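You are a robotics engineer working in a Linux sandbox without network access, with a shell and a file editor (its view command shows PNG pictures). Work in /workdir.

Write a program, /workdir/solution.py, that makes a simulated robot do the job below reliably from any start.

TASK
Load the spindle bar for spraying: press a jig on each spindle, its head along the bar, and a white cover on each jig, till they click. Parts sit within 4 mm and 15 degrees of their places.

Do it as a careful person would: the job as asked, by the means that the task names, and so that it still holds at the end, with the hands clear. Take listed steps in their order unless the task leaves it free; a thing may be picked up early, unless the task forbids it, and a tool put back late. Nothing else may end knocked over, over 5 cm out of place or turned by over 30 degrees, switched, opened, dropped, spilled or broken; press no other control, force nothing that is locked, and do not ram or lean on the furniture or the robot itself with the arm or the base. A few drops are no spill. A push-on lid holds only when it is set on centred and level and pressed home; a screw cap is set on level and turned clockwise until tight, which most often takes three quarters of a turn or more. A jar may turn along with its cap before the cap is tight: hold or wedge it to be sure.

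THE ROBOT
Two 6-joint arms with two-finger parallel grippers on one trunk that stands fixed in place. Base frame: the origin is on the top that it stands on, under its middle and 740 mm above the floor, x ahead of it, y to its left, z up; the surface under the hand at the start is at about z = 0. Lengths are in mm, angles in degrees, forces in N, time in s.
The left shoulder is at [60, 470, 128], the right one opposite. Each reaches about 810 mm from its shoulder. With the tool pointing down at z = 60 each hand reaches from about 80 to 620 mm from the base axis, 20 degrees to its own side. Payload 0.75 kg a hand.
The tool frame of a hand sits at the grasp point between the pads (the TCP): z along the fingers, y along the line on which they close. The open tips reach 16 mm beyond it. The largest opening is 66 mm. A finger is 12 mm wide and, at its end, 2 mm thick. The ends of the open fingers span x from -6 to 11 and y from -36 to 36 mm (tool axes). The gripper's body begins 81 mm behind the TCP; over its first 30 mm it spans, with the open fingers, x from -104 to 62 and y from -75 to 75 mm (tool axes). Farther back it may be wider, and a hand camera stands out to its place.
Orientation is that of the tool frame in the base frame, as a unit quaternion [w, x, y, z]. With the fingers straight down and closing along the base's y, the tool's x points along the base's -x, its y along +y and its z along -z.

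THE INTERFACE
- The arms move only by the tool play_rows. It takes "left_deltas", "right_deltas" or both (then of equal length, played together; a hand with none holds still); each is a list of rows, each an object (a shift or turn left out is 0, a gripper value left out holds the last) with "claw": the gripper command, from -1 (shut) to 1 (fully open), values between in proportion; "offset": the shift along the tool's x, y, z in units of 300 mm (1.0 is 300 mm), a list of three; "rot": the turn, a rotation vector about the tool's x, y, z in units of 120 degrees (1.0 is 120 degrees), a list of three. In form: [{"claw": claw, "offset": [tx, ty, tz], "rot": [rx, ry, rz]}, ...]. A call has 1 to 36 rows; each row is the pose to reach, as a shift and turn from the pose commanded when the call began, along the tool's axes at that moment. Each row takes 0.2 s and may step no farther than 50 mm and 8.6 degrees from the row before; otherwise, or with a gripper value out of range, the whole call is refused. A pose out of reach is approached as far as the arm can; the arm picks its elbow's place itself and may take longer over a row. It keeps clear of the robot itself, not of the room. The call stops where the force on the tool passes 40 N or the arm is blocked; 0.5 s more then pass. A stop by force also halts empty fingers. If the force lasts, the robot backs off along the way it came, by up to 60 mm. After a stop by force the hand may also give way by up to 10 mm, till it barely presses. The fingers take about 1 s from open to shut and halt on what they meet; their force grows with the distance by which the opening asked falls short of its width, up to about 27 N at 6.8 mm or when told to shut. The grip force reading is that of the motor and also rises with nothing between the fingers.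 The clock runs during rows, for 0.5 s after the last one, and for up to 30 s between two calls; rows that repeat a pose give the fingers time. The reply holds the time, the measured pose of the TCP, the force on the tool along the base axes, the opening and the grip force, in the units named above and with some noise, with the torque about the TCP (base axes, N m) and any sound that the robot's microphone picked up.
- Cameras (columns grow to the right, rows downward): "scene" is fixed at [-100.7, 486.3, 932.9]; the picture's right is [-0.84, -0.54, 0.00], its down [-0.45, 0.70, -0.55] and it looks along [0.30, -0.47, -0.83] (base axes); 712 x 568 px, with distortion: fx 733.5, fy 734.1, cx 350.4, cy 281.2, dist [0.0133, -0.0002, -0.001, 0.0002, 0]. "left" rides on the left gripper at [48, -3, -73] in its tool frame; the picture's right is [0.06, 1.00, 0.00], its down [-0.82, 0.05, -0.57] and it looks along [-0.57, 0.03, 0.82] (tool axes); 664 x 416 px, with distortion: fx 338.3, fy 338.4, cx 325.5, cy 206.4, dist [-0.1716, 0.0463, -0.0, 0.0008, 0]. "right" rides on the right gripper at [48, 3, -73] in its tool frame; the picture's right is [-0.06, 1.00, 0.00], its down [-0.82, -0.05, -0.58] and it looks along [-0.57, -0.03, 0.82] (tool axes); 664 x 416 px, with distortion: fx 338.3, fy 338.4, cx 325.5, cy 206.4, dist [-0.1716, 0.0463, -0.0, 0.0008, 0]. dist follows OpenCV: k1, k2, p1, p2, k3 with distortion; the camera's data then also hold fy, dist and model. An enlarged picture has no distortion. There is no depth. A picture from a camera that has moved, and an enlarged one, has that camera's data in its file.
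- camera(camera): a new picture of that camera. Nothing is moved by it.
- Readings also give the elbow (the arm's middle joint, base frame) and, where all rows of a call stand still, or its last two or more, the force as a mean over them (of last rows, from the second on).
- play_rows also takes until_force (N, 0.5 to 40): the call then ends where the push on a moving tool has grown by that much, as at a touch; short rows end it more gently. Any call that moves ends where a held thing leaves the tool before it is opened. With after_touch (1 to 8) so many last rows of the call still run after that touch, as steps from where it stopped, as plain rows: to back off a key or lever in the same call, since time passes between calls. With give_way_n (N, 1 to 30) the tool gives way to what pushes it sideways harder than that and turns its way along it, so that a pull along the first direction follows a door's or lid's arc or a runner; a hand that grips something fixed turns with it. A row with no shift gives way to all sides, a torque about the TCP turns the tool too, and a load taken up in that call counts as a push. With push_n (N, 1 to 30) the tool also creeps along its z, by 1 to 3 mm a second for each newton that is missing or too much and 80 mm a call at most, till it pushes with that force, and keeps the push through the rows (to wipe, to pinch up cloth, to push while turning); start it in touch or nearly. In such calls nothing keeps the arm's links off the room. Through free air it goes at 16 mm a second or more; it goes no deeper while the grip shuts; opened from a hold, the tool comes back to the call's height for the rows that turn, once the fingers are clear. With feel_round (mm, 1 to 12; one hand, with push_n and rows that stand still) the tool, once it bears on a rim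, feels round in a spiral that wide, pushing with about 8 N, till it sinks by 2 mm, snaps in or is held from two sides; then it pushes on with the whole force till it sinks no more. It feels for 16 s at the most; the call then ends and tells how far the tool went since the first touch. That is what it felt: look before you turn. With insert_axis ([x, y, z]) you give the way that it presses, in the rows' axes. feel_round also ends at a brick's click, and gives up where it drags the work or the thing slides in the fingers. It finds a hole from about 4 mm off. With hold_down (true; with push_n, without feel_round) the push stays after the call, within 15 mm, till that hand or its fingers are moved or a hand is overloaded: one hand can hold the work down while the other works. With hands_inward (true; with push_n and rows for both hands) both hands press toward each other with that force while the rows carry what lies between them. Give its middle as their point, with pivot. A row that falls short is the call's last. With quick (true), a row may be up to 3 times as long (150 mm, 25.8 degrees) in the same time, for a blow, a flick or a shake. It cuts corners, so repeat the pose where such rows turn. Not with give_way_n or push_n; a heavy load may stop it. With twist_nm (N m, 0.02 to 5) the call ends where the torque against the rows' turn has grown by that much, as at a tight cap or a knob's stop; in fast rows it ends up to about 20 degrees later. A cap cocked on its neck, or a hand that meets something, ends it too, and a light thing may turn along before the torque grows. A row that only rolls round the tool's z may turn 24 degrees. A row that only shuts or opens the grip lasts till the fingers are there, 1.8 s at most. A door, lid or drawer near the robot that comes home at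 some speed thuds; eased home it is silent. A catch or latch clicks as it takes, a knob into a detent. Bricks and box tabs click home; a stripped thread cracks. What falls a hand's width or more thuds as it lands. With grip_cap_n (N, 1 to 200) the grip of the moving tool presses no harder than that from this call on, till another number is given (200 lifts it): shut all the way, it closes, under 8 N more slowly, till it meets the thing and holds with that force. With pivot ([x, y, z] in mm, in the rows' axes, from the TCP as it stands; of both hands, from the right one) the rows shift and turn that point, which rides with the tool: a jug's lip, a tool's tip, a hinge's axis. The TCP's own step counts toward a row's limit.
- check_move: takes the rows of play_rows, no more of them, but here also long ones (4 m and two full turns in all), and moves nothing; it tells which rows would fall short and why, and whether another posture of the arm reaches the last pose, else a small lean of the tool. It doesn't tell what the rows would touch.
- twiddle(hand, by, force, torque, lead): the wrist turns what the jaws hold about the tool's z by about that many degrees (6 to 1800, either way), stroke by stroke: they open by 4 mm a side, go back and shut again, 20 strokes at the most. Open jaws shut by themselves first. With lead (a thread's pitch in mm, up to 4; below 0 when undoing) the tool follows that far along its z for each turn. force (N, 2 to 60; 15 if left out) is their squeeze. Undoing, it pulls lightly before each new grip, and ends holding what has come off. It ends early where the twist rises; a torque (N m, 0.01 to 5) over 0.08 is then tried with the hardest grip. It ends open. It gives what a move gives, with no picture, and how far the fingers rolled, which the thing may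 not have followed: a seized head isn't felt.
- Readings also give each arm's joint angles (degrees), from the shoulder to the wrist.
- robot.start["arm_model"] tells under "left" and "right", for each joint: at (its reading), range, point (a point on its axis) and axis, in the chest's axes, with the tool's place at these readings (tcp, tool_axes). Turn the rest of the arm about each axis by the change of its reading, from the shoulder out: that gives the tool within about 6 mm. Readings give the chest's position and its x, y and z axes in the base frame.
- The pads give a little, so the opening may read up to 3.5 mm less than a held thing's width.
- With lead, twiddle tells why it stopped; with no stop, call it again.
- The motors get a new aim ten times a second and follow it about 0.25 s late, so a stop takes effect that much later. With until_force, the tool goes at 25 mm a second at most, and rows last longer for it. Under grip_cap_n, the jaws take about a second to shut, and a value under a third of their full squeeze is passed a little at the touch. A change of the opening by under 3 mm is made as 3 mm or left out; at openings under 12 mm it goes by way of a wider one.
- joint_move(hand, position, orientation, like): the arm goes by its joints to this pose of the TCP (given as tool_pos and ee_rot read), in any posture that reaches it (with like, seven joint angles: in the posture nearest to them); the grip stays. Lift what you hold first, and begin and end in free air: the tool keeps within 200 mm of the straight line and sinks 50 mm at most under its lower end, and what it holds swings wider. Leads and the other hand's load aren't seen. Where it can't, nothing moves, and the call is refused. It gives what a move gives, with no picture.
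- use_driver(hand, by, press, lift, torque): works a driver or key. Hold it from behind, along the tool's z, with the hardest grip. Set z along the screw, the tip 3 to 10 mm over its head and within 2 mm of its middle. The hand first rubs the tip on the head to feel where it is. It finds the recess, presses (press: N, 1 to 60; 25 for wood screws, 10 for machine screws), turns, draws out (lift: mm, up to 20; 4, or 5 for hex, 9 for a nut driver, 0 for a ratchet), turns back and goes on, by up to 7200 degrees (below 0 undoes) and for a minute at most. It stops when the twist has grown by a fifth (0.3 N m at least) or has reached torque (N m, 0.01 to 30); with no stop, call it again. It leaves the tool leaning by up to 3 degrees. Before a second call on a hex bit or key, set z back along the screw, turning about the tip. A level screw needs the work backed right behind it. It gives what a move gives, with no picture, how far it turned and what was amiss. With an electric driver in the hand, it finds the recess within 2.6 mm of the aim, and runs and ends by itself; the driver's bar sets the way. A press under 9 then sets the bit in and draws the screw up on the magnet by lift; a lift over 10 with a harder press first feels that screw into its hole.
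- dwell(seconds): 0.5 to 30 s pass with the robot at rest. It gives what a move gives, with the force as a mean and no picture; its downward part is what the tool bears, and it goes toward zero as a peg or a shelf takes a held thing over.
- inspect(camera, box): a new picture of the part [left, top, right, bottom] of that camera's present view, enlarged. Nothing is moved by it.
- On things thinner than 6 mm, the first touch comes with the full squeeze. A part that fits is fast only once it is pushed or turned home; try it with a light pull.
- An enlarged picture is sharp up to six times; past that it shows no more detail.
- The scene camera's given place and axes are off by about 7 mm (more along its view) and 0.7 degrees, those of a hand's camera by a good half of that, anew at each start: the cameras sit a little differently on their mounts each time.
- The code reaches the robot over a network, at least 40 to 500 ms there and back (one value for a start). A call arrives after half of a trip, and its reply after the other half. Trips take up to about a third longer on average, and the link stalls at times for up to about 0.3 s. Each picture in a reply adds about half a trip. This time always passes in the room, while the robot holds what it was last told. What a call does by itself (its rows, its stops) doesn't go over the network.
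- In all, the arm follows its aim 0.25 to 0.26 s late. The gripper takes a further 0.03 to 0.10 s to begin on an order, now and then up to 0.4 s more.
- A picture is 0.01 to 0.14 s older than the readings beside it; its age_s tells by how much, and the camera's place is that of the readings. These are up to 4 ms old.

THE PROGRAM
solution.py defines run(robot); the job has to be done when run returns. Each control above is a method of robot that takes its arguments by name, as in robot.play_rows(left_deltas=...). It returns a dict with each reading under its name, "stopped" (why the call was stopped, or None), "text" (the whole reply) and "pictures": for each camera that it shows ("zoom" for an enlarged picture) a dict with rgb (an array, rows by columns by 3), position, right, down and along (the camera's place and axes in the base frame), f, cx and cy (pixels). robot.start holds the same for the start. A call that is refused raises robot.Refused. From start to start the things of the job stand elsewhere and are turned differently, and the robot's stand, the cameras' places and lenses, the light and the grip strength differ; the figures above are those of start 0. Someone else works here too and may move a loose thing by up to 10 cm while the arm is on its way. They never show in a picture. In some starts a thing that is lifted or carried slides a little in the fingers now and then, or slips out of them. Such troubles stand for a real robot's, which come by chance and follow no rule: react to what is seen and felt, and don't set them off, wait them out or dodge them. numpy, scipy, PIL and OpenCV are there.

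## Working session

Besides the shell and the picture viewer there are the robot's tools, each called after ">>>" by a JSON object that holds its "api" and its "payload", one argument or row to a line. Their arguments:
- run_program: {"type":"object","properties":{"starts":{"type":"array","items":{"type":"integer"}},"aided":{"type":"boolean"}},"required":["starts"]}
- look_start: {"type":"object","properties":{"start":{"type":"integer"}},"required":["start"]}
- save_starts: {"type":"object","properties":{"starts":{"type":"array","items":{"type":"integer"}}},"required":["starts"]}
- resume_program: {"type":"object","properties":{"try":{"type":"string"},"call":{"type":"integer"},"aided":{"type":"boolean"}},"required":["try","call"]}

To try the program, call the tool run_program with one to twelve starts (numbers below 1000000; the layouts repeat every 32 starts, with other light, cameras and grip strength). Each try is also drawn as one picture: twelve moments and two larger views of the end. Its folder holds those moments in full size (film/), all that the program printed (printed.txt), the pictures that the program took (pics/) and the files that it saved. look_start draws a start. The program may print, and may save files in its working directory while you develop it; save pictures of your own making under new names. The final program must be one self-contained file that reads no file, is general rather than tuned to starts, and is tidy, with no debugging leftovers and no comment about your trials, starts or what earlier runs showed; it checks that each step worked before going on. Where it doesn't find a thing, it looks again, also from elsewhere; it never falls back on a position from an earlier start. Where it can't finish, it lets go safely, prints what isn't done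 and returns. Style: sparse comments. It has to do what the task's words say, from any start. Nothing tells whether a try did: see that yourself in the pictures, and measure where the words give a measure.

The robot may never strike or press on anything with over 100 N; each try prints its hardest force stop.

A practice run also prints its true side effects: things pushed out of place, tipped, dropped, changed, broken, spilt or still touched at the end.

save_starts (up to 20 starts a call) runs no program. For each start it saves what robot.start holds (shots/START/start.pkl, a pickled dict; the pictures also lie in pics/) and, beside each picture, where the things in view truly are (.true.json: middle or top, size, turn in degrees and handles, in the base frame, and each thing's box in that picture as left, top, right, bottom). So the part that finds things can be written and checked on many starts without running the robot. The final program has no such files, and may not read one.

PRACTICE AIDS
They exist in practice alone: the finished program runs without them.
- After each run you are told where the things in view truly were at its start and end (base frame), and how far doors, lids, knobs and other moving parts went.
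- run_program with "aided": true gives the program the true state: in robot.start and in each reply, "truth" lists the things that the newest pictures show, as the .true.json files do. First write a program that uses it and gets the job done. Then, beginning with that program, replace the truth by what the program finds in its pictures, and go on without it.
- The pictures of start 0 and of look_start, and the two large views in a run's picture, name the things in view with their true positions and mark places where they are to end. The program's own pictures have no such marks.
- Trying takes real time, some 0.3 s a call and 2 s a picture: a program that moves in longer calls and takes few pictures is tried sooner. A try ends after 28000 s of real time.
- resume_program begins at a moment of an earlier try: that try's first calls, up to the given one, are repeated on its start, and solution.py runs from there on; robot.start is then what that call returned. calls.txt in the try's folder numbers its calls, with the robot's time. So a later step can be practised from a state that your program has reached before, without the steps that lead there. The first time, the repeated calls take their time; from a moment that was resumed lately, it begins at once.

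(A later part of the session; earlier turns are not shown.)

```bash
cd /workdir && cat src/f_arm.py src/g_plan.py
```

```text
# ---------------------------------------------------------------- arms

MIRROR = np.array([-1, 1, 1, -1, 1, -1])
PARK = np.array([0.0, -22, 92, 0, 100, 0])
# Postures of the left arm from which its camera sees the table from many sides.
SURVEY = np.array([[-12, -22, 112, -8, 90, 56], [-6, -4, 90, -2, 100, 80], [2, 10, 68, -14, 114, 144], [-8, -22, 112, -26, 60, 146],
                   [-70, -2, 104, 56, 34, 120], [-48, 20, 66, -4, 50, 112], [-22, 0, 94, -50, 96, 0], [-74, 34, 42, 40, 90, -96],
                   [-72, -22, 106, -20, 72, -66], [-72, -23, 123, 2, 72, -58], [-70, -23, 120, 0, 66, -116],
                   [-28, -6, 106, -64, 60, -76]], float)
# The joints have friction and are soft: the command must lead them, turning backward and forward, and more under a load.
LEADS = np.array([[-0.12, -0.15, 0, -0.2, -0.18, -0.2], [0.08, -0.2, 0, 0.2, 0.25, 0.15]])
LIFT_LEADS = np.array([[0, 0, 0], [1.75, 2.25, 1], [-3.3, 2.3, 1], [0, 0, 0], [0, 0, 0], [0, 0, 0]])     # per metre of reach
GIVE = np.array([0.2, 0.2, 0.2, 0.7, 0.7, 0.7])     # per N m
WIDE, NARROW = 12.0, 7.0        # by how much the fingers open beyond a part
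STANDOFF, LIFT = 45.0, 50.0
WAYS_UP = np.vstack([UP] + [spin(2, range(0, 360, 45)) @ spin(1, tilt) @ UP for tilt in (25, 50, 75)])


class Trouble(Exception):
    """A step didn't work."""


class NoWay(Trouble):
    """A move wasn't begun."""


class Arm:
    """One arm. Joint angles are as the robot reads them; tool poses are the corrected ones."""

    def __init__(self, robot, side, scene):
        self.robot, self.side, self.scene = robot, side, scene
        self.held = None        # (part, its pose in the hand)
        self.model = Model(side, robot.start)
        self.heard = set()
        self.take(robot.start)
        self.command, self.anchored = self.q, False
        self.leads = LEADS.copy()

    def take(self, reply):
        w, *xyz = reply[self.side + "_ee_rot"]
        self.q = inverse(self.side, pose(Rotation.from_quat([*xyz, w]).as_matrix(), reply[self.side + "_tool_pos"]))
        self.opening = float(reply[self.side + "_opening"])
        self.force = np.array(reply[self.side + "_force"])
        self.reply = reply
        heard = [line for line in reply.get("text", "").splitlines() if line.startswith("heard")]
        self.heard |= {sound for line in heard for sound in ("snap", "click", "pop", "thud") if sound in line}
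        if heard or reply.get('stopped'): log('   !!', self.side, heard, reply.get('stopped'), reply['clock'])  #dev

    @property
    def tool(self):
        return self.model.tool(self.q)

    @property
    def clicked(self):
        return bool(self.heard & {"snap", "click"})

    @property
    def load(self):
        return self.held and (self.held[0].shape, self.held[1])

    def cloud(self):
        return self.scene.cloud(*(self.held or ())[:1])

    def lead(self, q, way):
        """By how much the command must lead joints that turn this way (-1 to 1)."""
        tool, elbow, wrist = forward(self.side, q)
        reach = (np.array([elbow, wrist, tool[:3, 3]]) - SHOULDER[self.side]) @ spin(2, q[0])[:, 0] / 1000
        return (1 - way) / 2 * (self.leads[0] - LIFT_LEADS @ reach) + (1 + way) / 2 * self.leads[1]

    def anchor(self):
        """Makes the commanded pose a known one again."""
        command = self.q + self.lead(self.q, 0)
        T = forward(self.side, command)[0]
        *xyz, w = Rotation.from_matrix(T[:3, :3]).as_quat().tolist()
        with contextlib.suppress(self.robot.Refused):
            self.take(self.robot.joint_move(hand=self.side, position=T[:3, 3].tolist(), orientation=[w, *xyz]))
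            self.command, self.anchored = command, True

    def play(self, path, opening=None, **options):
        """Plays joint angles as rows. Returns why it stopped, or None."""
        path = list(path)
        while path:
            back = inv(forward(self.side, self.command)[0])
            rows = []
            for q in path[:36]:
                step = back @ forward(self.side, q)[0]
                turn = rotvec(step[:3, :3])
                if rows and (norm(turn) > 115 or norm(step[:3, 3]) > 290):
                    break
                rows.append({"offset": (step[:3, 3] / 300).tolist(), "rot": (turn / 120).tolist()})
                if opening is not None:
                    rows[-1]["claw"] = float(np.clip(opening / 33 - 1, -1, 1))
            try:
                self.take(self.robot.play_rows(**{self.side + "_deltas": rows}, **options))
            except self.robot.Refused as refusal:
                return str(refusal)
            self.command, path = path[len(rows) - 1], path[len(rows):]
            stopped = self.reply["stopped"] or ("hand out of reach" in self.reply["text"] and "the hand can't get there")
            if stopped:
                self.command, self.anchored = self.q, False
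                return stopped
        return None

    def steps(self, corners, shift_step=40, turn_step=7.5):
        """Rows along straight joint paths from the commanded angles through the corners."""
        path = [self.command]
        for q in corners:
            fine = np.linspace(path[-1], q, 21)
            poses = forward(self.side, fine)[0]
            moved, turned = gap(poses[1:], poses[:-1])
            count = 20 * max(moved.max() / shift_step, turned.max() / turn_step, np.abs(fine[1] - fine[0]).max() / (1.5 * turn_step))
            path += list(np.linspace(path[-1], q, int(count) + 2)[1:])
        return path[1:]

    def shortfall(self, q):
        """Tells if the arm has come to rest far from these joint angles; its command is then unknown."""
        moved, turned = gap(self.tool, self.model.tool(q))
        if moved > 8 or turned > 2.5: log('   short', round(moved, 1), round(turned, 1), (self.q - q).round(1), extra(self))  #dev
        if moved > 45 or turned > 9:
            self.anchored = False
            return "the arm fell short"
        return None

    def go(self, *corners, opening=None):
        if not self.anchored:
            self.anchor()
        way = corners[-1] - ([self.q] + list(corners))[-2]
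        last = corners[-1] + self.lead(corners[-1], np.clip(way, -1, 1))
        stopped = self.play(self.steps([*corners[:-1], last]) + [last], opening) or self.shortfall(corners[-1])
        if stopped:
            raise Trouble(stopped)

    def look(self):
        return View(self.robot.camera(camera=self.side)["pictures"][self.side], self.model, self.opening)

    def is_free(self, corners, cloud, opening, margin=12.0):
        """Whether the straight joint paths through the corners keep clear; near the ends it may be tighter."""
        counts = [int(np.abs(b - a) @ [0.7, 0.7, 0.6, 0.3, 0.3, 0.2] + 2) for a, b in zip(corners, corners[1:])]
        q = np.vstack([np.linspace(a, b, n) for a, b, n in zip(corners, corners[1:], counts)])
        poses = self.model.tool(q)
        held = self.load
        heights = table_clearance(poses, opening)
        if held:
            heights = np.minimum(heights, apply(poses @ held[1], held[0].points[::5])[..., 2].min(1))

        def spare(k):
            return min(heights[k], clearance(poses[k], opening, cloud, held))

        moved = np.r_[0, np.cumsum(np.abs(np.diff(q, axis=0)).max(1))]
        needed = np.minimum(margin, np.minimum(spare(0) + moved, max(spare(-1), -1) + moved[-1] - moved) - 1)
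        return room(q[1:]).min() > min(0, room(q[0])) and all(spare(k) >= needed[k] for k in np.argsort(heights))

    def route(self, start, goal, cloud, opening):
        """Corners of a free joint path, or None."""
        def lifted(q, by):
            back = np.clip(q[1] - PARK[1], 0, by)
            return q - [0, back, 1.25 * by - back, 0, 0, 0]

        options = [[]] + [[lifted(start, a)] * (a > 0) + [lifted(goal, b)] * (b > 0)
                          for a, b in sorted(itertools.product((0, 8, 18, 32), repeat=2), key=sum)[1:]]
        random = np.random.default_rng(0)
        for k in range(90):
            swing = [random.uniform(-0.3, 0) * (k % 3 == 1), 0, 0, 0, 0, 0]
            ends = [lifted(q + q * swing, random.uniform(0, 30)) + random.normal(0, [4, 0, 6, 8, 8, 8]) for q in (start, goal)]
            options.append([ends[0], (start + goal) / 2 * [0.7, 0, 0, 1, 0, 1] + PARK, ends[1]] if k % 3 == 2 else ends)
        return next((via + [goal] for via in options if self.is_free([start, *via, goal], cloud, opening)), None)

    def travel(self, goal, opening=None):
        """Goes through free air to these joint angles."""
        cloud = self.cloud()
        cloud, widest = cloud[thin_out(cloud, 5)], max(self.opening, opening or 0)
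        corners = room(goal) > 0 and clearance(self.model.tool(goal), widest, cloud) > -2 and self.route(self.q, goal, cloud, widest)
        if not corners:
            raise NoWay("no free way")
        self.go(*corners, opening=opening)

    def park(self):
        if np.abs(self.q - PARK).max() > 5:
            self.travel(PARK)

    def glide(self, T, step=8.0, learn=True, **options):
        """Takes the tool straight to T. Returns why it stopped, or None."""
        moved, turned = gap(self.tool, T)
        count = max(2, int(max(moved / step, turned / 4)) + 1)
        path = self.model.solve(blend(self.tool, T, np.arange(1, count + 1) / count))
        if room(path).min() < -4:
            raise NoWay("out of reach")
        if not self.anchored:
            self.anchor()
        rows, reached, way = [self.command], self.q, np.zeros(6)
        for q in path:
            turning = np.abs(q - reached) > 0.08
            way = np.where(turning, np.sign(q - reached), way)
            rows.append(np.where(turning, q + self.lead(q, way), rows[-1]))
            reached = np.where(turning, q, reached)
        stopped = self.play(self.steps(rows[1:]), **options) or self.shortfall(path[-1])
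        if learn and not stopped and np.abs(path[-1] - self.q).max() < 2.5:
            self.leads += 0.4 * np.clip(path[-1] - self.q, -1, 1) * [way < 0, way > 0] - 0.05 * (self.leads - LEADS)
            self.leads = np.clip(self.leads, LEADS - 1.2, LEADS + 1.2)
        return stopped

    def reach(self, T, **options):
        stopped = self.glide(T, **options)
        if stopped:
            raise Trouble(stopped)

    def settle(self, T, tolerance=1.0, tries=5, point=FINGER_TIP):
        """Corrects the command until this point of the tool rests where T has it."""
        for _ in range(tries):
            if norm(apply(self.tool, point) - apply(T, point)) < tolerance:
                break
            self.reach(T)

    def leave(self):
        """Takes the hand up, or back if it is empty, by the way on which it catches least on anything."""
        T, cloud = self.tool, self.cloud()
        cloud = cloud[norm(cloud - apply(T, [0, 0, -60]), axis=1) < 220]
        before = distances(T, self.opening, cloud, self.load)
        cloud, before = cloud[before < LIFT + 5], np.minimum(before[before < LIFT + 5], 5)
        ways = np.vstack([WAYS_UP, -T[:3, 2]])
        goals = pose(p=LIFT * ways) @ T

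        def catching(k):
            return sum((before - distances(step, self.opening, cloud, self.load)).max(initial=0) ** 2
                       for step in blend(T, goals[k], np.arange(1, 11) / 10))

        costs = np.where(room(self.model.solve(goals)) > -2, 8 * (1 - ways @ ways[0 if self.held else -1]), np.inf)
        index, cost = cheapest(costs, catching, len(ways))
        if index is None:
            raise NoWay("no way out")
        if cost > 0.3: log('  leave', ways[index].round(2), round(cost, 1))  #dev
        self.reach(goals[index], learn=False)

    def back_out(self):
        """Goes from among things into free air; empty fingers open first."""
        if not self.held and self.opening < 60:
            self.grip(self.opening + WIDE)
        if apply(self.tool, FINGER_TIP)[2] < 190:
            self.leave()

    def grip(self, opening):
        self.play([self.command] * 2, opening)

    def lead_for(self, force, point):
        """By how much the command must lead the joints to exert this force at a point."""
        local = apply(inv(self.tool), point)
        levers = (apply(self.model.tool(self.q + 0.01 * np.eye(6)), local) - point) / np.radians(0.01) / 1000
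        return GIVE * (levers @ force)


# ---------------------------------------------------------------- grasps and rests

# A tool pose in a part's axes, the width between the fingers there, and whether the part can be mounted so.
# A nudge is a grasp that is off centre or askew: the closing fingers draw the part into the grasp called centred.
Grasp = collections.namedtuple("Grasp", "pose width cost mounts centred", defaults=[None])


class Grasps:
    def __init__(self, rows):
        self.rows = list(rows)
        self.poses, self.widths, self.costs, self.mounts = (np.array([row[k] for row in self.rows]) for k in range(4))
        self.nudges = np.array([row.centred is not None for row in self.rows])

    def above_table(self, T, slack=0.0):
        """Which grasps of a part at T keep the hand off the table."""
        good = np.zeros(len(self.poses), bool)
        for width in np.unique(self.widths):
            good[self.widths == width] = table_clearance(T @ self.poses[self.widths == width], width + slack) > 1.2
        return good


def grasp_rows(shape, point, frame, lean, depth, width, cost, mounts, nudges=False):
    """Both ways round, the hand leans in over a point of the part with its fingertips by depth beyond it."""
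    beyond = (depth - 6 * abs(np.sin(np.radians(lean)))) / np.cos(np.radians(lean))
    for flip in spin(2, [0, 180]):
        hand = pose(spin(1, lean) @ flip) @ shift([0, 0, beyond] - FINGER_TIP)
        T = pose(frame, point) @ hand
        # Seen end on, a cover doesn't tell how it lies in the fingers.
        end_on = ramp(abs(T[0, :3] @ SIGHT), 0.8, 0.94) if shape is COVER else 0
        if end_on == 1 or clearance(T, width + 8, shape.points[::2]) < 2.5:
            continue
        grasp = Grasp(T, width, cost + 4 * end_on + 2 * (shape is JIG and T[2, 0] > 0.3 and T[2, 3] < 60), mounts)
        yield grasp
        for sign, (aside, yaw) in itertools.product((-1, 1), [(10, 0), (min(20, 28 - width / 2), 0), (0, 20), (0, 38)] * nudges):
            T = pose(frame, point) @ pose(spin(2, sign * yaw), (0, sign * aside, 0)) @ hand
            span = next((span for span in range(int(width), 59, 2) if clearance(T, span + 4, shape.points[::2]) > 2), None)
            if span:
                yield Grasp(T, span, abs(lean) / 30 + yaw / 20, False, grasp)


def jig_grasps():
    """Across the socket from any side, across the neck, and across the head from above."""
    sideways = np.array([[0, 1, 0], [0, 0, -1], [-1, 0, 0]], float)
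    for height, roll, lean, depth in itertools.product((12, 19, 26, 32), range(0, 360, 15), (-45, -30, -15, 0, 15, 27, 35, 42), (5, 9)):
        cost = abs(height - 26) / 8 + 2 * abs(np.sin(np.radians(roll))) + (depth < 9) / 2
< truncated lines 298-318 >
...sing(point, yaws, leans):
    """Tool poses that set the fingertips on a point from above."""
    return np.array([pose(spin(2, yaw) @ spin(1, 180 + lean), point) @ shift([5 * np.sign(lean), 0, 0] - FINGER_TIP)
                     for yaw in yaws for lean in leans])


JIG.grasps, COVER.grasps = Grasps(jig_grasps()), Grasps(cover_grasps())


def tipped(shape, rest, a, b, angle):
    """A rest turned about the line from a to b on the table; let go there, the part falls back."""
    T = shift(*a, 0) @ pose(rot(angle * unit([*np.subtract(b, a), 0]))) @ shift(-a[0], -a[1], 0) @ rest
    return [raised(T, -apply(T, shape.points)[:, 2].min()), rest]


# Ways to put a part on the table: its pose when it is let go, and the pose that it then takes.
FACE_DOWN, FACE_UP = pose(spin(0, 87), (0, 50, 6.4)), pose(spin(0, -90), (0, -50, 10.5))
JIG.rests = np.array([[FACE_DOWN] * 2, [FACE_UP] * 2] + [
    tipped(JIG, rest, (s * x, 50), (s * 31, -35), -s * angle)
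    for angle in (30, 55) for rest, x in ((FACE_DOWN, 0), (FACE_UP, 31)) for s in (-1, 1)])
JIG.rest_costs = [0, 0] + [5] * 4 + [9] * 4
STANDING, ON_CROWN = shift(0, 0, 15.8), pose(spin(0, 180), (0, 0, 15.5))
LYING, ON_END = pose(spin(0, [-90, 90]), (0, 0, 12.1)), pose(spin(1, [-90, 90]), (0, 0, 36.1))
COVER.rests = np.array([[rest] * 2 for rest in (STANDING, *LYING, *ON_END, ON_CROWN)])
COVER.rest_costs = [0, 0, 0, 0, 0, 20]
SPOTS = (pose(p=grid(np.arange(120, 361, 40), np.arange(-360, 401, 40), [0]))[:, None] @ pose(spin(2, np.arange(0, 360, 30)))).reshape(-1, 4, 4)
SHARED_SPOT = np.array([240.0, 0, 0])


# ---------------------------------------------------------------- planning

EASY_LIMITS = LIMITS + [[4, -4], [2, -4], [10, -3], [6, -6], [4, -4], [6, -6]]


class Move:
    """An arm takes a part and lets it go at goal: on a spindle, or on the table, where it comes to rest. A nudge has no goal."""

    def __init__(self, cost, arm=None, part=None, grasp=None, goal=None, pin=None, rest=None):
        self.cost, self.arm, self.part, self.grasp = cost, arm, part, grasp
        self.goal, self.pin, self.rest = goal, pin, rest


def strain(arm, poses):
    """Cost of an arm's way in to these tool poses and up from them; infinite where it can't go."""
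    q = arm.model.solve(np.array([poses, poses @ shift(0, 0, -STANDOFF), raised(poses, LIFT)]))
    spare = room(q, EASY_LIMITS).min(0)
    return np.where((spare > 0) & (np.ptp(q, axis=0).max(-1) < 40), 10 / (np.abs(spare) + 5), np.inf)


@functools.lru_cache(maxsize=None)
def spot_strains(arm, shape, rest):
    """The grasps that can mount a part from this rest, and their costs at each spot."""
    T, grasps = shape.rests[rest, 1], shape.grasps
    good = np.flatnonzero(grasps.mounts & grasps.above_table(T, WIDE))
    costs = [strain(arm, SPOTS @ T @ grasps.poses[grasp]) + grasps.costs[grasp] for grasp in good]
    return good, np.reshape(costs, (len(good), len(SPOTS))).astype(np.float32)


def crowding(T, width, cloud, picking=True):
    """Cost of how close the hand passes things on its way in to T and up from it, and the opening to have there."""
    options = [(np.inf, width + NARROW)]
    cloud = cloud[norm(cloud - apply(T, [0, 0, -120]), axis=1) < 215]
    for opening, extra in ((width + NARROW, 2.5), (width + WIDE, 0)):
        if picking and table_clearance(T, opening) < 1.2:
            break
        least = 8.0
        for leg in [(T @ shift(0, 0, -back), opening) for back in (0, 15, 30, STANDOFF)] + [(raised(T, up), width) for up in (LIFT / 2, LIFT)]:
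            least = min(least, clearance(*leg, cloud, limit=8.0))
            if least < -1.5:
                return min(options)
        options.append((extra + (8 - least) / 1.5 + 4 * max(0, 2 - least), opening))
    return min(options)


class Planner:
    """Finds moves for the loose parts of one shape; if an arm holds one, for that part as it is held."""

    def __init__(self, scene, arms, shape):
        self.scene, self.arms, self.shape, self.grasps = scene, arms, shape, shape.grasps
        self.parts = [part for part in scene.of(shape) if part.pin is None]
        self.holder = next((arm for arm in arms if arm.held and arm.held[0].shape is shape), None)
        if self.holder:
            part, in_hand = self.holder.held
            self.parts = [part]
            mounts = shape is JIG or (abs(in_hand[1, 1]) > 0.9 and in_hand[2, 2] < -0.5)
            self.grasps = Grasps(self.grasps.rows + [Grasp(inv(in_hand), self.holder.opening, np.inf, mounts)])
        self.to_come = scene.jigs_to_come()
        self.clouds = {part: scene.cloud(part) for part in self.parts}
        self.goals = [(pin, scene.place(shape, pin) @ turn) for pin in scene.open_pins(shape) for turn in HALF_TURNS]
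        self.pins = [pin for pin, _ in self.goals]
        self.mounting = np.array([[np.where(self.grasps.mounts & self.grasps.above_table(goal), strain(arm, goal @ self.grasps.poses), np.inf)
                                   for _, goal in self.goals] for arm in arms]).reshape(len(arms), len(self.goals), len(self.grasps.poses))
        self.known = {}

    def crowding(self, part, T, grasp, picking=True, later=False):
        """With later, also the jigs that are still to be mounted are in the way."""
        if self.holder and T is part.pose:
            return 0.0
        key = part, T.tobytes(), grasp, picking, later
            cloud = np.vstack([self.clouds[part], self.to_come]) if later else self.clouds[part]
            self.known[key] = crowding(T @ self.grasps.poses[grasp], self.grasps.widths[grasp], cloud, picking)[0]

    def picking(self, part, T, nudges=False):
        """Cost of each grasp, or each nudge, for each arm, apart from crowding."""
        costs = np.full((len(self.arms), len(self.grasps.poses)), np.inf)
        if self.holder and T is part.pose:
            costs[self.arms.index(self.holder), -1] = 0
            return costs
        good = self.grasps.above_table(T, NARROW) & (self.grasps.nudges == nudges)
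        costs[:, good] = [strain(arm, T @ self.grasps.poses[good]) + self.grasps.costs[good] for arm in self.arms]
        for failed in self.scene.failed:
            moved, turned = gap(T @ self.grasps.poses, failed)
            costs += 2 * np.exp(-moved / 25) * (1 + 3 * np.exp(-turned / 20))
        return costs

    def best_pick(self, part, T=None, later=False):
        T = part.pose if T is None else T
        return cheapest(self.picking(part, T), lambda _, grasp: self.crowding(part, T, grasp, later=later), 600)

    def hemmed_in(self):
        """For loose parts near the bar: the open spindles on which a jig would make them hard to take."""
        found = {}
        seats = {pin: self.scene.place(JIG, pin) for pin in self.scene.open_pins(JIG)}
        for part in self.parts:
            if seats and not self.holder and self.scene.behind_bar(part.centre) > -200:
                column = np.vstack([part.points[::3] + up * UP for up in range(0, 140, 10)])
                pins = {pin for pin, seat in seats.items() if JIG.distance(apply(inv(seat), column)).min() < 6}
                index, cost = self.best_pick(part)
                if cost > 12:
                    pins |= {pin for pin, seat in seats.items() if norm(seat[:2, 3] - part.centre[:2]) < 140}
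                elif self.best_pick(part, later=True)[1] > cost + 3:
                    T, width = part.pose @ self.grasps.poses[index[1]], self.grasps.widths[index[1]]
                    pins |= {pin for pin, seat in seats.items() if crowding(T, width, apply(seat, JIG.points))[0] > 4}
                if pins:
                    found[part] = np.isin(range(6), list(pins))
        return found

    def touches(self, part, T):
        """Whether the part at T would meet another loose one."""
        return any(self.shape.distance(apply(inv(T), other.points)).min() < 1.2 for other in self.scene.parts
                   if other is not part and other.pin is None and norm(other.centre - T[:3, 3]) < 200)

    def risk(self, part):
        """Cost of taking a part that lies under another one, or whose pose is in doubt."""
        buried = not self.holder and any(self.touches(part, raised(part.pose, up)) for up in (7, 14, 25))
        return 8.0 * buried + 60 * max(0, 0.48 - part.score)

    def direct(self, part, T, pin_costs, later=False):
        """The best move that takes a part from T onto a spindle."""
        costs = self.picking(part, T)[:, None] + self.mounting + pin_costs[self.pins, None]
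        costs[:, [self.touches(part, goal) for _, goal in self.goals]] = np.inf
        index, cost = cheapest(costs, lambda _, goal, grasp: self.crowding(part, T, grasp, True, later)
                               + self.crowding(part, self.goals[goal][1], grasp, False, later), 3000)
        if index is None:
            return Move(np.inf)
        pin, goal = self.goals[index[1]]
        return Move(cost, self.arms[index[0]], part, self.grasps.rows[index[2]], goal, pin)

    def staged(self, part, pin_costs):
        """The best move that puts a part down where it is easier to take onto a spindle."""
        picks = self.picking(part, part.pose)
        limit = self.best_pick(part)[1] + 8
        for grasp in np.flatnonzero(picks.min(0) < limit):
            picks[:, grasp] += self.crowding(part, part.pose, grasp)
        picks[picks >= limit] = np.inf
        cloud = self.clouds[part]
        things = cKDTree(cloud[cloud[:, 2] < 60, :2])
        best = Move(np.inf)
        for k, (release, rest) in enumerate(self.shape.rests):
            usable = np.where(self.grasps.above_table(raised(release, 2.5 * bool(self.holder))), picks, np.inf)
            options = [np.unravel_index(flat, picks.shape) for flat in np.argsort(usable, axis=None)[:16] if np.isfinite(usable.flat[flat])]
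            if not options or usable.min() + 5 + self.shape.rest_costs[k] > best.cost:
                continue
            footprints = apply(SPOTS @ rest, self.shape.points[::len(self.shape.points) // 25])[..., :2]
            free = things.query(footprints, distance_upper_bound=30)[0].min(1) > 20
            spots = SPOTS[free]
            onward = detour = 25 + pin_costs[self.pins].min(initial=99) + norm(spots[:, :3, 3] - SHARED_SPOT, axis=1) / 25
            for arm, mounting in zip(self.arms, (self.mounting + pin_costs[self.pins, None]).min(1, initial=np.inf)):
                good, costs = spot_strains(arm, self.shape, k)
                onward = np.minimum(onward, (costs[:, free] + mounting[good, None]).min(0, initial=np.inf))
            costs = np.array([picks[arm, grasp] + strain(self.arms[arm], spots @ release @ self.grasps.poses[grasp]) for arm, grasp in options])
            costs += onward + norm(spots[:, :3, 3] - part.centre, axis=1) / 300 + 5 + 3 * part.moves + self.shape.rest_costs[k]

            @functools.lru_cache(maxsize=None)
            def hindrance(spot):
                return max(0, min(detour[spot], self.direct(part, spots[spot] @ rest, pin_costs, self.shape is COVER).cost) - onward[spot])

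            def extra(option, spot):
                close = self.crowding(part, spots[spot] @ release, options[option][1], False)
                return close if np.isinf(close) else close + hindrance(spot)

            index, cost = cheapest(np.where(costs < best.cost, costs, np.inf), extra, 150)
            if cost < best.cost:
                arm, grasp = options[index[0]]
                best = Move(cost, self.arms[arm], part, self.grasps.rows[grasp], spots[index[1]] @ release, rest=spots[index[1]] @ rest)
        return best

    def nudged(self, part):
        """The best move that only draws a part along the table, to where it is easier to take."""
        def drawn(grasp):
            return part.pose @ self.grasps.poses[grasp] @ inv(self.grasps.rows[grasp].centred.pose)

        @functools.lru_cache(maxsize=None)
        def onward(key):
            T = np.reshape(key, (4, 4))
            level = np.abs(T[2] - part.pose[2]) @ [20, 20, 20, 1] < 3
            return self.best_pick(part, T)[1] if level and self.shape.distance(apply(inv(T), self.clouds[part])).min() > 0 else np.inf

        def extra(_, grasp):
            close = self.crowding(part, part.pose, grasp)
            return close if np.isinf(close) else close + onward(tuple(drawn(grasp).round(3).flat))

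        index, cost = cheapest(self.picking(part, part.pose, True), extra, 600)
        if index is None:
            return Move(np.inf)
        return Move(cost + 10 + 3 * part.moves, self.arms[index[0]], part, self.grasps.rows[index[1]], rest=drawn(index[1]))

    def pin_costs(self):
        """Spindles that many parts can reach are kept for later."""
        parts = [part for part in self.scene.of(self.shape) if part.pin is None and not (self.holder and part in self.parts)]
        demand = np.zeros(6)
        for part in parts:
            reachable = np.isfinite(self.picking(part, part.pose)[:, None] + self.mounting).any((0, 2))
            demand[list(itertools.compress(self.pins, reachable))] += 1
        return 0.7 * (demand - demand[demand > 0].min(initial=6)).clip(0)

    def best_move(self, parts, mount, hemmed):
        """The best move of any of these parts; without mount they are only put down elsewhere."""
        moves, shared = [Move(np.inf)], self.pin_costs()
        pin_costs = {part: shared + 60 * sum(pins for other, pins in hemmed.items() if other is not part) for part in parts}

        def offer(part, move):
            move.cost += self.risk(part)
            moves.append(move)

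        for part in parts if mount else []:
            offer(part, self.direct(part, part.pose, pin_costs[part]))
        for part in parts:
            picking = self.best_pick(part)[1]
            if min(move.cost for move in moves) > picking + self.risk(part) + 8:
                offer(part, self.staged(part, shared if part in hemmed else pin_costs[part]))
            if min(move.cost for move in moves) > 15 + self.risk(part) and picking > 11:
                offer(part, self.nudged(part))
        return min(moves, key=lambda move: move.cost)


def next_move(scene, arms):
    """Jigs come before covers; a cover is only moved early if it is in the way, or if the jigs would hem it in."""
    jigs, covers = Planner(scene, arms, JIG), Planner(scene, arms, COVER)
    if covers.holder or not jigs.goals:
        return covers.best_move(covers.parts, not jigs.goals, {})
    hemmed = {**jigs.hemmed_in(), **covers.hemmed_in()}
    move = jigs.best_move(jigs.parts, True, hemmed)
    if move.cost > 12 and not jigs.holder:
        awkward = [jig for jig in jigs.parts if jigs.best_pick(jig)[1] > 6]
        early = [cover for cover in covers.parts if cover in hemmed
                 or (not cover.moves and any(norm(cover.centre - jig.centre) < 110 for jig in awkward))]
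        move = min(move, covers.best_move(early, False, {}), key=lambda option: option.cost)
    return move
```

```bash
cd /workdir && cat src/h_job.py; sed -n 40,72p src/g_plan.py
```

```text
# ---------------------------------------------------------------- the job

JIG.entry, COVER.entry = PIN_TOP - SEAT_HEIGHT, 100 + 15.8 - COVER_HEIGHT     # where, over its place, a part first meets
# Ways in which a part may turn and slide between the pads.
SLIPS = np.array([pose(spin(1, turn) @ spin(0, roll), (slide, 0, 10)) @ shift(0, 0, -10)
                  for turn, roll in [(0, 0), (0, -15), (0, 15)] + [(sign * turn, 0) for turn in range(15, 91, 15) for sign in (-1, 1)]
                  for slide in (0, -8, 8)])


class Lost(Trouble):
    """Things aren't where they were seen."""


class Job:
    def __init__(self, robot):
        self.scene = Scene()
        self.arms = [Arm(robot, side, self.scene) for side in SIDES]
        self.random = np.random.default_rng(0)
        self.in_doubt = True        # whether things may lie otherwise than the scene has them
        self.touched = False        # whether anything has been handled since the last survey

    def tour(self, scatter):
        """Pictures of the whole table."""
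        views = []
        for arm in self.arms:
            arm.park()
        for arm in self.arms:
            for q in SURVEY:
                q = np.clip(q + self.random.normal(0, scatter * np.array([5, 2, 3, 5, 4, 12])), *EASY_LIMITS.T)
                with contextlib.suppress(NoWay):
                    arm.travel(q if arm.side == "left" else q * MIRROR, 66)
                    views.append(arm.look())
            arm.park()
            views.append(arm.look())
        return views

    def survey(self):
        first = self.scene.bar is None
        views = self.tour(0 if first else 1)
        if first:
            calibrate([arm.model for arm in self.arms], views)
        self.scene.read(views)
        if first:
            level = self.scene.level()
            for arm in self.arms:
                arm.model.level = level
                arm.model.set_errors(arm.model.errors)
        for part in self.scene.loose:
            part.lay()
        self.in_doubt = self.touched = False
        log('SURVEY', len(views), ' '.join(f"{p.shape.name[0]}{p.centre.round().astype(int).tolist() if p.pin is None else p.pin}{p.score:.2f}" for p in self.scene.parts))  #dev

    def examine(self, move, opening):
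        """Looks at the part from aside and from the way in. Returns whether the move still fits it."""
        arm, part = move.arm, move.part
        T = part.pose @ move.grasp.pose
        views = []
        rolls = sorted((-90, 90, -55, 55), key=lambda roll: abs(arm.model.solve(T)[5] - roll) - 3 * abs(roll))
        for back, roll in itertools.product((STANDOFF + 35, STANDOFF + 10), rolls):
            with contextlib.suppress(NoWay):
                arm.travel(arm.model.solve(T @ pose(spin(2, roll), (0, 0, -back))), 66)
                views.append(arm.look())
                break
        arm.travel(arm.model.solve(T @ shift(0, 0, -STANDOFF)), opening)
        views.append(arm.look())
        both = refit(part.shape, part.pose, views)[0]
        # The last view shares its errors with the grasp, so it has the last word.
        found, score = fit(part.shape, both, views[-1:], CLOSE, (4, 2.5))
        moved = part.shape.displacement(part.pose, found)
        log(' examine', len(views), diff(part.pose, both), diff(both, found), round(score, 2)); [shot(v, [(part.shape, T)], tag='pre') for v, T in zip(views[::-1], (found, both))]  #dev
        if score < (SURE if moved < 8 else PLAIN):
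            raise Lost(f"a {part.shape.name} isn't where it was")
        part.pose, part.score = found, max(score, part.score)
        return moved < 8

    def approach(self, arm, T, *distances):
        self.touched = True
        for back in distances:
            arm.reach(T @ shift(0, 0, -back), until_force=25)
            arm.settle(T @ shift(0, 0, -back))

    def pick_up(self, move):
        arm, part = move.arm, move.part
        T = part.pose @ move.grasp.pose
        self.approach(arm, T, 14, 0)
        before = diff(T, arm.tool), arm.force  #dev
        arm.grip(0)
        log(' grasp', *before, 'opening', arm.opening, move.grasp.width, diff(T, arm.tool), arm.force)  #dev
        if not -6 < arm.opening - move.grasp.width < 4:
            raise Lost(f"the fingers didn't close on a {part.shape.name}")
        arm.held = part, inv(arm.tool) @ part.pose
        arm.leave()
        self.check_hold(arm)

    def nudge(self, move):
        arm, part, width = move.arm, move.part, move.grasp.centred.width
        self.approach(arm, part.pose @ move.grasp.pose, 14, 0)
        arm.grip(width + 1)
        log(' nudged', diff(part.pose @ move.grasp.pose, arm.tool), arm.force, arm.opening)  #dev
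        part.pose, part.moves = arm.tool @ inv(move.grasp.centred.pose), part.moves + 1
        part.lay()
        arm.back_out()

    def check_hold(self, arm):
        """Finds the held part in a new picture, which it returns."""
        part, in_hand = arm.held
        view = arm.look()
        if arm.opening < 5:
            raise Lost(f"a {part.shape.name} has left the fingers")
        found, score = fit(part.shape, view.tool @ in_hand, [view], CLOSE)
        first = score  #dev
        if score < PLAIN:
            other, other_score = best_fit(part.shape, view.tool @ SLIPS @ in_hand, [view])
            if other_score > score + 0.12:
                found, score = other, other_score
        log(' in hand', diff(view.tool @ in_hand, found), round(first, 2), round(score, 2), arm.opening); shot(view, [(part.shape, found)], tag='held')  #dev
        if score > LIKELY:
            arm.held = part, inv(view.tool) @ found
        if score < SURE:
            raise Trouble(f"it isn't clear how a {part.shape.name} lies in the fingers")
        return view

    def deliver(self, arm, move=None):
        """Brings the held part to its goal, which is chosen anew if the part lies otherwise in the hand than planned."""
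        part = arm.held[0]

        def as_planned():
            return move is not None and part.shape.displacement(arm.held[1], inv(move.grasp.pose)) < 7

        for _ in range(4):
            if not as_planned():
                part.pose = arm.tool @ arm.held[1]
                move = next_move(self.scene, self.arms)
                if move.part is None:
                    return self.set_aside(arm)
                log(' REPLAN', move.pin if move.rest is None else (move.rest[:2, 3], move.goal[2, :3]), round(move.cost, 1))  #dev
            arm.travel(arm.model.solve(raised(move.goal, LIFT + 5) @ inv(arm.held[1])))
            self.check_hold(arm)
            if as_planned():
                break
        if move.pin is None:
            self.put_down(move)
        else:
            self.mount(move)

    def put_down(self, move):
        arm, part = move.arm, move.part
        # Where the hand would meet the table, it is turned as planned and the part a little otherwise.
        poses = blend(move.goal @ inv(arm.held[1]), move.goal @ inv(move.grasp.pose), np.linspace(0, 1, 6))
        heights = apply(poses @ arm.held[1], part.shape.points)[..., 2].min(1)
        poses[:, 2, 3] += heights[0] - heights
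        drops = np.maximum(0, 1 - table_clearance(poses, arm.opening))
        best = np.argmin(drops + np.linspace(0, 1.5, 6))
        T = raised(poses[best], drops[best])
        for up in (10, 0):
            arm.reach(raised(T, up))
            arm.settle(raised(T, up), tries=2)
        log(' down', diff(T, arm.tool), arm.force, round(table_clearance(arm.tool, arm.opening), 1), round(apply(arm.tool @ arm.held[1], part.shape.points)[:, 2].min(), 1))  #dev
        arm.held, part.pose, part.moves = None, move.rest, part.moves + 1
        width = arm.opening
        # The fingers part in steps, so that a tipped part sinks back on the lower one.
        for wider in (7, 16, 26) if abs(T[2, 1]) > 0.4 or gap(move.goal, move.rest)[1] > 5 else (WIDE,):
            arm.grip(width + wider)
            if table_clearance(T, width + wider) < 0.5:
                arm.reach(raised(T, 0.5 - table_clearance(T, width + wider)), learn=False)
        arm.leave()

    def aim(self, move):
        """The goal as a picture from right above it shows it."""
        arm = move.arm
        view = self.check_hold(arm)
        if move.part.shape is COVER:
            return move.goal
        view.hide(apply(view.tool @ arm.held[1], JIG.points[JIG.points[:, 2] < 40]))
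        T = self.scene.bar @ shift(PINS[move.pin], 0, 0)
        found, score = fit(SPINDLE, T, [view], (0.1, 0.1, 0.1, 1.5, 1.5, 0.5), (4, 2.5))
        log(' target', diff(T, found)[:3], round(score, 2))  #dev
        return shift((found - T)[:3, 3] * [1, 1, 0] * (score > 0.5)) @ move.goal

    def thread(self, move):
        """Lowers the held part over what it goes on; where it sits up on that, it tries round about."""
        arm, entry = move.arm, move.part.shape.entry
        for miss in [(0, 0), (0, 0), (2.5, 0), (-2.5, 0), (0, 2.5), (0, -2.5), (3.5, 3.5), (-3.5, -3.5), (3.5, -3.5), (-3.5, 3.5)]:
            arm.reach(raised(move.goal, entry + 10) @ inv(arm.held[1]))
            goal = shift(*miss, 0) @ self.aim(move)
            T = goal @ inv(arm.held[1])
            arm.reach(raised(T, entry + 5))
            arm.settle(raised(T, entry + 5), point=arm.held[1][:3, 3])
            state(arm, goal, 'above')  #dev
            for height in (entry + 1, entry - 3, entry - 11):
                arm.reach(raised(T, height), learn=height > entry)
            state(arm, goal, 'in')  #dev
            if arm.tool[2, 3] < T[2, 3] + entry - 6.5:
                return T
        arm.reach(raised(T, LIFT))
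        raise Trouble(f"a {move.part.shape.name} doesn't go on")

    @staticmethod
    def push(arm, point, most):
        """Pushes straight down on a point, harder and harder, till it clicks."""
        command, start = arm.command, arm.tool[2, 3]
        for force in range(4, most + 1, 4):
            if arm.clicked or arm.force[2] > most - 2 or arm.tool[2, 3] < start - 9:
                break
            if arm.play([command + arm.lead_for(-force * UP, point)] * 3):
                break
            log('   F', force, arm.force, round(arm.tool[2, 3] - start, 1))  #dev
        arm.anchor()

    def mount(self, move):
        arm, part = move.arm, move.part
        T = self.thread(move)
        arm.heard -= {"snap", "click"}
        for height in (10, 3, 0):
            if arm.glide(raised(T, height), learn=False):
                break
        state(arm, move.goal, 'down')  #dev
        self.push(arm, (arm.tool @ arm.held[1])[:3, 3], 32)
        state(arm, move.goal, 'pushed')  #dev
        opening = crowding(arm.tool, arm.opening, self.scene.cloud(part), False)[1]
        arm.held, part.pose, part.pin = None, move.goal, move.pin
        part.home, part.pressed, part.was_home = arm.clicked, False, False
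        arm.grip(opening + 2)
        arm.reach(arm.tool @ shift(0, 0, -STANDOFF), learn=False)
        self.check_seat(arm, part)

    def check_seat(self, arm, part):
        """A part is home if it has clicked, or if it had before and is still just in its place."""
        view = arm.look()
        found, score = best_fit(part.shape, [part.pose @ shift(x, 0, 0) for x in (0, -6, 6)], [view], (3, 3, 20, 2, 2, 6))
        log(' seat', arm.clicked, diff(part.pose, found), round(score, 2)); shot(view, [(part.shape, found)], tag='after')  #dev
        miss = part.shape.displacement(part.pose, found) if score > SURE else np.inf
        part.home = arm.clicked or (part.was_home and miss < 4)
        if not part.home and miss > 9:
            raise Lost(f"a {part.shape.name} isn't on as it should be")

    def press_home(self, part):
        """Presses on a part's crown with the fingertips."""
        part.pressed = True
        crown = apply(part.pose, [0, 0, part.shape.high[2]])
        yaw = rotvec(self.scene.bar[:3, :3])[2]
        poses, cloud = pressing(crown, (yaw - 90, yaw + 90), range(-40, 41, 10)), self.scene.cloud(part)
        costs = np.array([strain(arm, poses) + angle_between(poses[:, :3, 2], -UP) / 20 for arm in self.arms])
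        index, _ = cheapest(costs, lambda _, k: crowding(poses[k], 22, cloud)[0], 40)
        if index is None:
            raise NoWay(f"no way to press a {part.shape.name}")
        arm, T = self.use(self.arms[index[0]]), poses[index[1]]
        log('PRESS', arm.side, part.shape.name, part.pin, gname(inv(part.pose) @ T))  #dev
        arm.travel(arm.model.solve(raised(T, 40)), 32)
        self.approach(arm, raised(T, 10), 0)
        arm.heard -= {"snap", "click"}
        arm.glide(T, learn=False)
        self.push(arm, crown, 32)
        part.home = arm.clicked
        arm.reach(raised(T, 40), learn=False)
        self.check_seat(arm, part)

    def use(self, arm):
        for other in self.arms:
            if other is not arm:
                other.park()
        return arm

    def carry_out(self, move):
        arm, part = self.use(move.arm), move.part
        T = part.pose @ move.grasp.pose
        opening = crowding(T, move.grasp.width, self.scene.cloud(part))[1]
        log('MOVE', arm.side, part.shape.name, part.centre, move.pin if move.rest is None else (move.rest[:2, 3], 'NUDGE' if move.goal is None else move.goal[2, :3]), round(move.cost, 1), gname(move.grasp.pose), opening, arm.reply['clock'])  #dev
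        try:
            if self.examine(move, opening):
                (self.nudge if move.goal is None else self.pick_up)(move)
        except Trouble:
            self.scene.failed.append(T)
            raise
        if arm.held:
            self.deliver(arm, move)

    def set_aside(self, arm):
        """Puts the held part down on free table, whichever way up it is."""
        part, in_hand = arm.held
        cloud = self.scene.cloud(part)
        leans = pose(spin(1, range(135, 226, 15)))
        leans[:, 2, 3] = 1.5 - np.minimum(apply(leans @ in_hand, part.shape.points)[..., 2].min(1), table_clearance(leans, arm.opening + WIDE))
        poses = (SPOTS[:, None] @ leans).reshape(-1, 4, 4)
        space = cKDTree(cloud[:, :2]).query(apply(poses @ in_hand, part.shape.centre)[:, :2], distance_upper_bound=100)[0]
        costs = strain(arm, poses) + poses[:, 2, 3] / 10 - np.minimum(space, 100) / 5
        index, _ = cheapest(costs, lambda k: crowding(poses[k], arm.opening, cloud, False)[0], 300)
        if index is None:
            raise NoWay(f"no room to put a {part.shape.name} down")
        log('ASIDE', poses[index][:3, 3], poses[index][:3, 2])  #dev
        arm.travel(arm.model.solve(raised(poses[index], LIFT)))
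        arm.glide(poses[index], learn=False, until_force=12)
        part.pose, arm.held, self.in_doubt = arm.tool @ in_hand, None, True
        arm.back_out()

    def listen(self, arm):
        """A thud tells that something has fallen, a pop that something near the hand has come off."""
        if "pop" in arm.heard:
            for part in self.scene.mounted:
                if norm(part.centre - arm.tool[:3, 3]) < 250 and part is self.scene.topmost(part.pin):
                    part.home, part.pressed, part.was_home = False, False, part.home or part.was_home
        self.in_doubt |= bool(arm.heard & {"pop", "thud"})
        arm.heard.clear()

    def step(self):
        """Does the next thing. Returns whether there was one."""
        for arm in self.arms:
            self.listen(arm)
            if arm.held:
                self.deliver(arm)
                return True
        if self.in_doubt:
            self.survey()
        for part in self.scene.mounted:
            if not part.home and part is self.scene.topmost(part.pin):
                if not part.pressed:
                    self.press_home(part)
                    return True
                part.pin = None     # it won't click as it sits, so it is put on anew
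        move = next_move(self.scene, self.arms)
        if move.part is not None:
            self.carry_out(move)
        return move.part is not None

    def free_hands(self, keep):
        """Takes the hands out into free air. What they hold is put down unless they keep it."""
        for arm in self.arms:
            if arm.held:
                arm.grip(0)
                if arm.opening < 5:
                    arm.held, self.in_doubt = None, True
            with contextlib.suppress(Trouble):
                arm.back_out()
            if arm.held and not keep:
                with contextlib.suppress(Trouble):
                    self.set_aside(arm)

    def missing(self):
        """What isn't done."""
        done = {(part.shape, part.pin) for part in self.scene.mounted if part.home or self.scene.topmost(part.pin).home}
        return [f"{shape.name} on spindle {pin + 1}" for pin in range(6) for shape in (JIG, COVER) if (shape, pin) not in done]

    def work(self):
        troubles = idle = 0     # since the last step that worked
        for _ in range(120):
            try:
                if self.step():
                    troubles = idle = 0
                    continue
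                idle += 1
                if idle > 3 or not (self.touched or self.missing()):
                    return
                self.in_doubt = True
            except Trouble as trouble:
                print("Trouble:", trouble)
                log('TROUBLE', type(trouble).__name__, trouble)  #dev
                troubles += 1
                if troubles > 9:
                    return
                self.in_doubt |= not isinstance(trouble, NoWay) or troubles % 3 == 0
                self.free_hands(keep=troubles % 3 > 0)


def run(robot):
    job = Job(robot)
    try:
        job.work()
    finally:
        job.free_hands(keep=False)
        for arm in job.arms:
            with contextlib.suppress(Trouble):
                arm.park()
    missing = job.missing()
    print("Not done: " + ", ".join(missing) if missing else "All six jigs and covers are home.")
                yield Grasp(T, span, abs(lean) / 30 + yaw / 20, False, grasp)


def jig_grasps():
    """Across the socket from any side, across the neck, and across the head from above."""
    sideways = np.array([[0, 1, 0], [0, 0, -1], [-1, 0, 0]], float)
    for height, roll, lean, depth in itertools.product((12, 19, 26, 32), range(0, 360, 15), (-45, -30, -15, 0, 15, 27, 35, 42), (5, 9)):
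        cost = abs(height - 26) / 8 + 2 * abs(np.sin(np.radians(roll))) + (depth < 9) / 2
        yield from grasp_rows(JIG, (0, 0, height), spin(2, roll) @ sideways, lean, depth, 12, cost, True, (height, roll % 180, depth) == (26, 0, 5))
    for roll, lean in itertools.product((0, 180), (-30, -15, 0, 10)):
        yield from grasp_rows(JIG, (0, 3.2, 51), spin(2, roll) @ sideways, lean, 7, 10.5, 3, True)
    for x, lean in itertools.product((-17, 17), range(-45, 46, 15)):
        yield from grasp_rows(JIG, (x, 0, 86), spin(1, 180), lean, 8, 20, 2 + abs(lean) / 30, True)


def cover_grasps():
    """Across the walls from the crown or the open side; and from the walls' edges to the crown, the deeper the better."""
    edgewise = [(90, 1, 10.5, 28.8, 0), (70, -1.2, 3, 33.2, 2), (90, 1, 5, 29, 4), (90, 0, -5.5, 29, 30)]
    for x, lean in itertools.product((0, -12, 12, -26, 26), range(-60, 61, 15)):
        cost, ear = abs(x) / 8 + abs(lean) / 30, 2.6 * (abs(x) > 20)
        for depth, extra in ((9, 0), (4, 1)) if not ear else ():
            yield from grasp_rows(COVER, (x, 0, 2), spin(1, 180), lean, depth, 24.2, cost + extra, abs(lean) < 50, x == 0)
            yield from grasp_rows(COVER, (x, 0, -4), np.eye(3), lean, depth, 24.2, cost + extra, False, x == 0)
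        for sign, (roll, z, depth, width, extra) in itertools.product((-1, 1), edgewise):
            frame = spin(0, sign * roll) @ spin(1, 180)
            yield from grasp_rows(COVER, (x, 0, z - ear / 2), frame, lean, depth, width + ear, cost + extra + ear, False, x == 0 and extra > 2)


def pressing(point, yaws, leans):
    """Tool poses that set the fingertips on a point from above."""
    return np.array([pose(spin(2, yaw) @ spin(1, 180 + lean), point) @ shift([5 * np.sign(lean), 0, 0] - FINGER_TIP)
                     for yaw in yaws for lean in leans])
```

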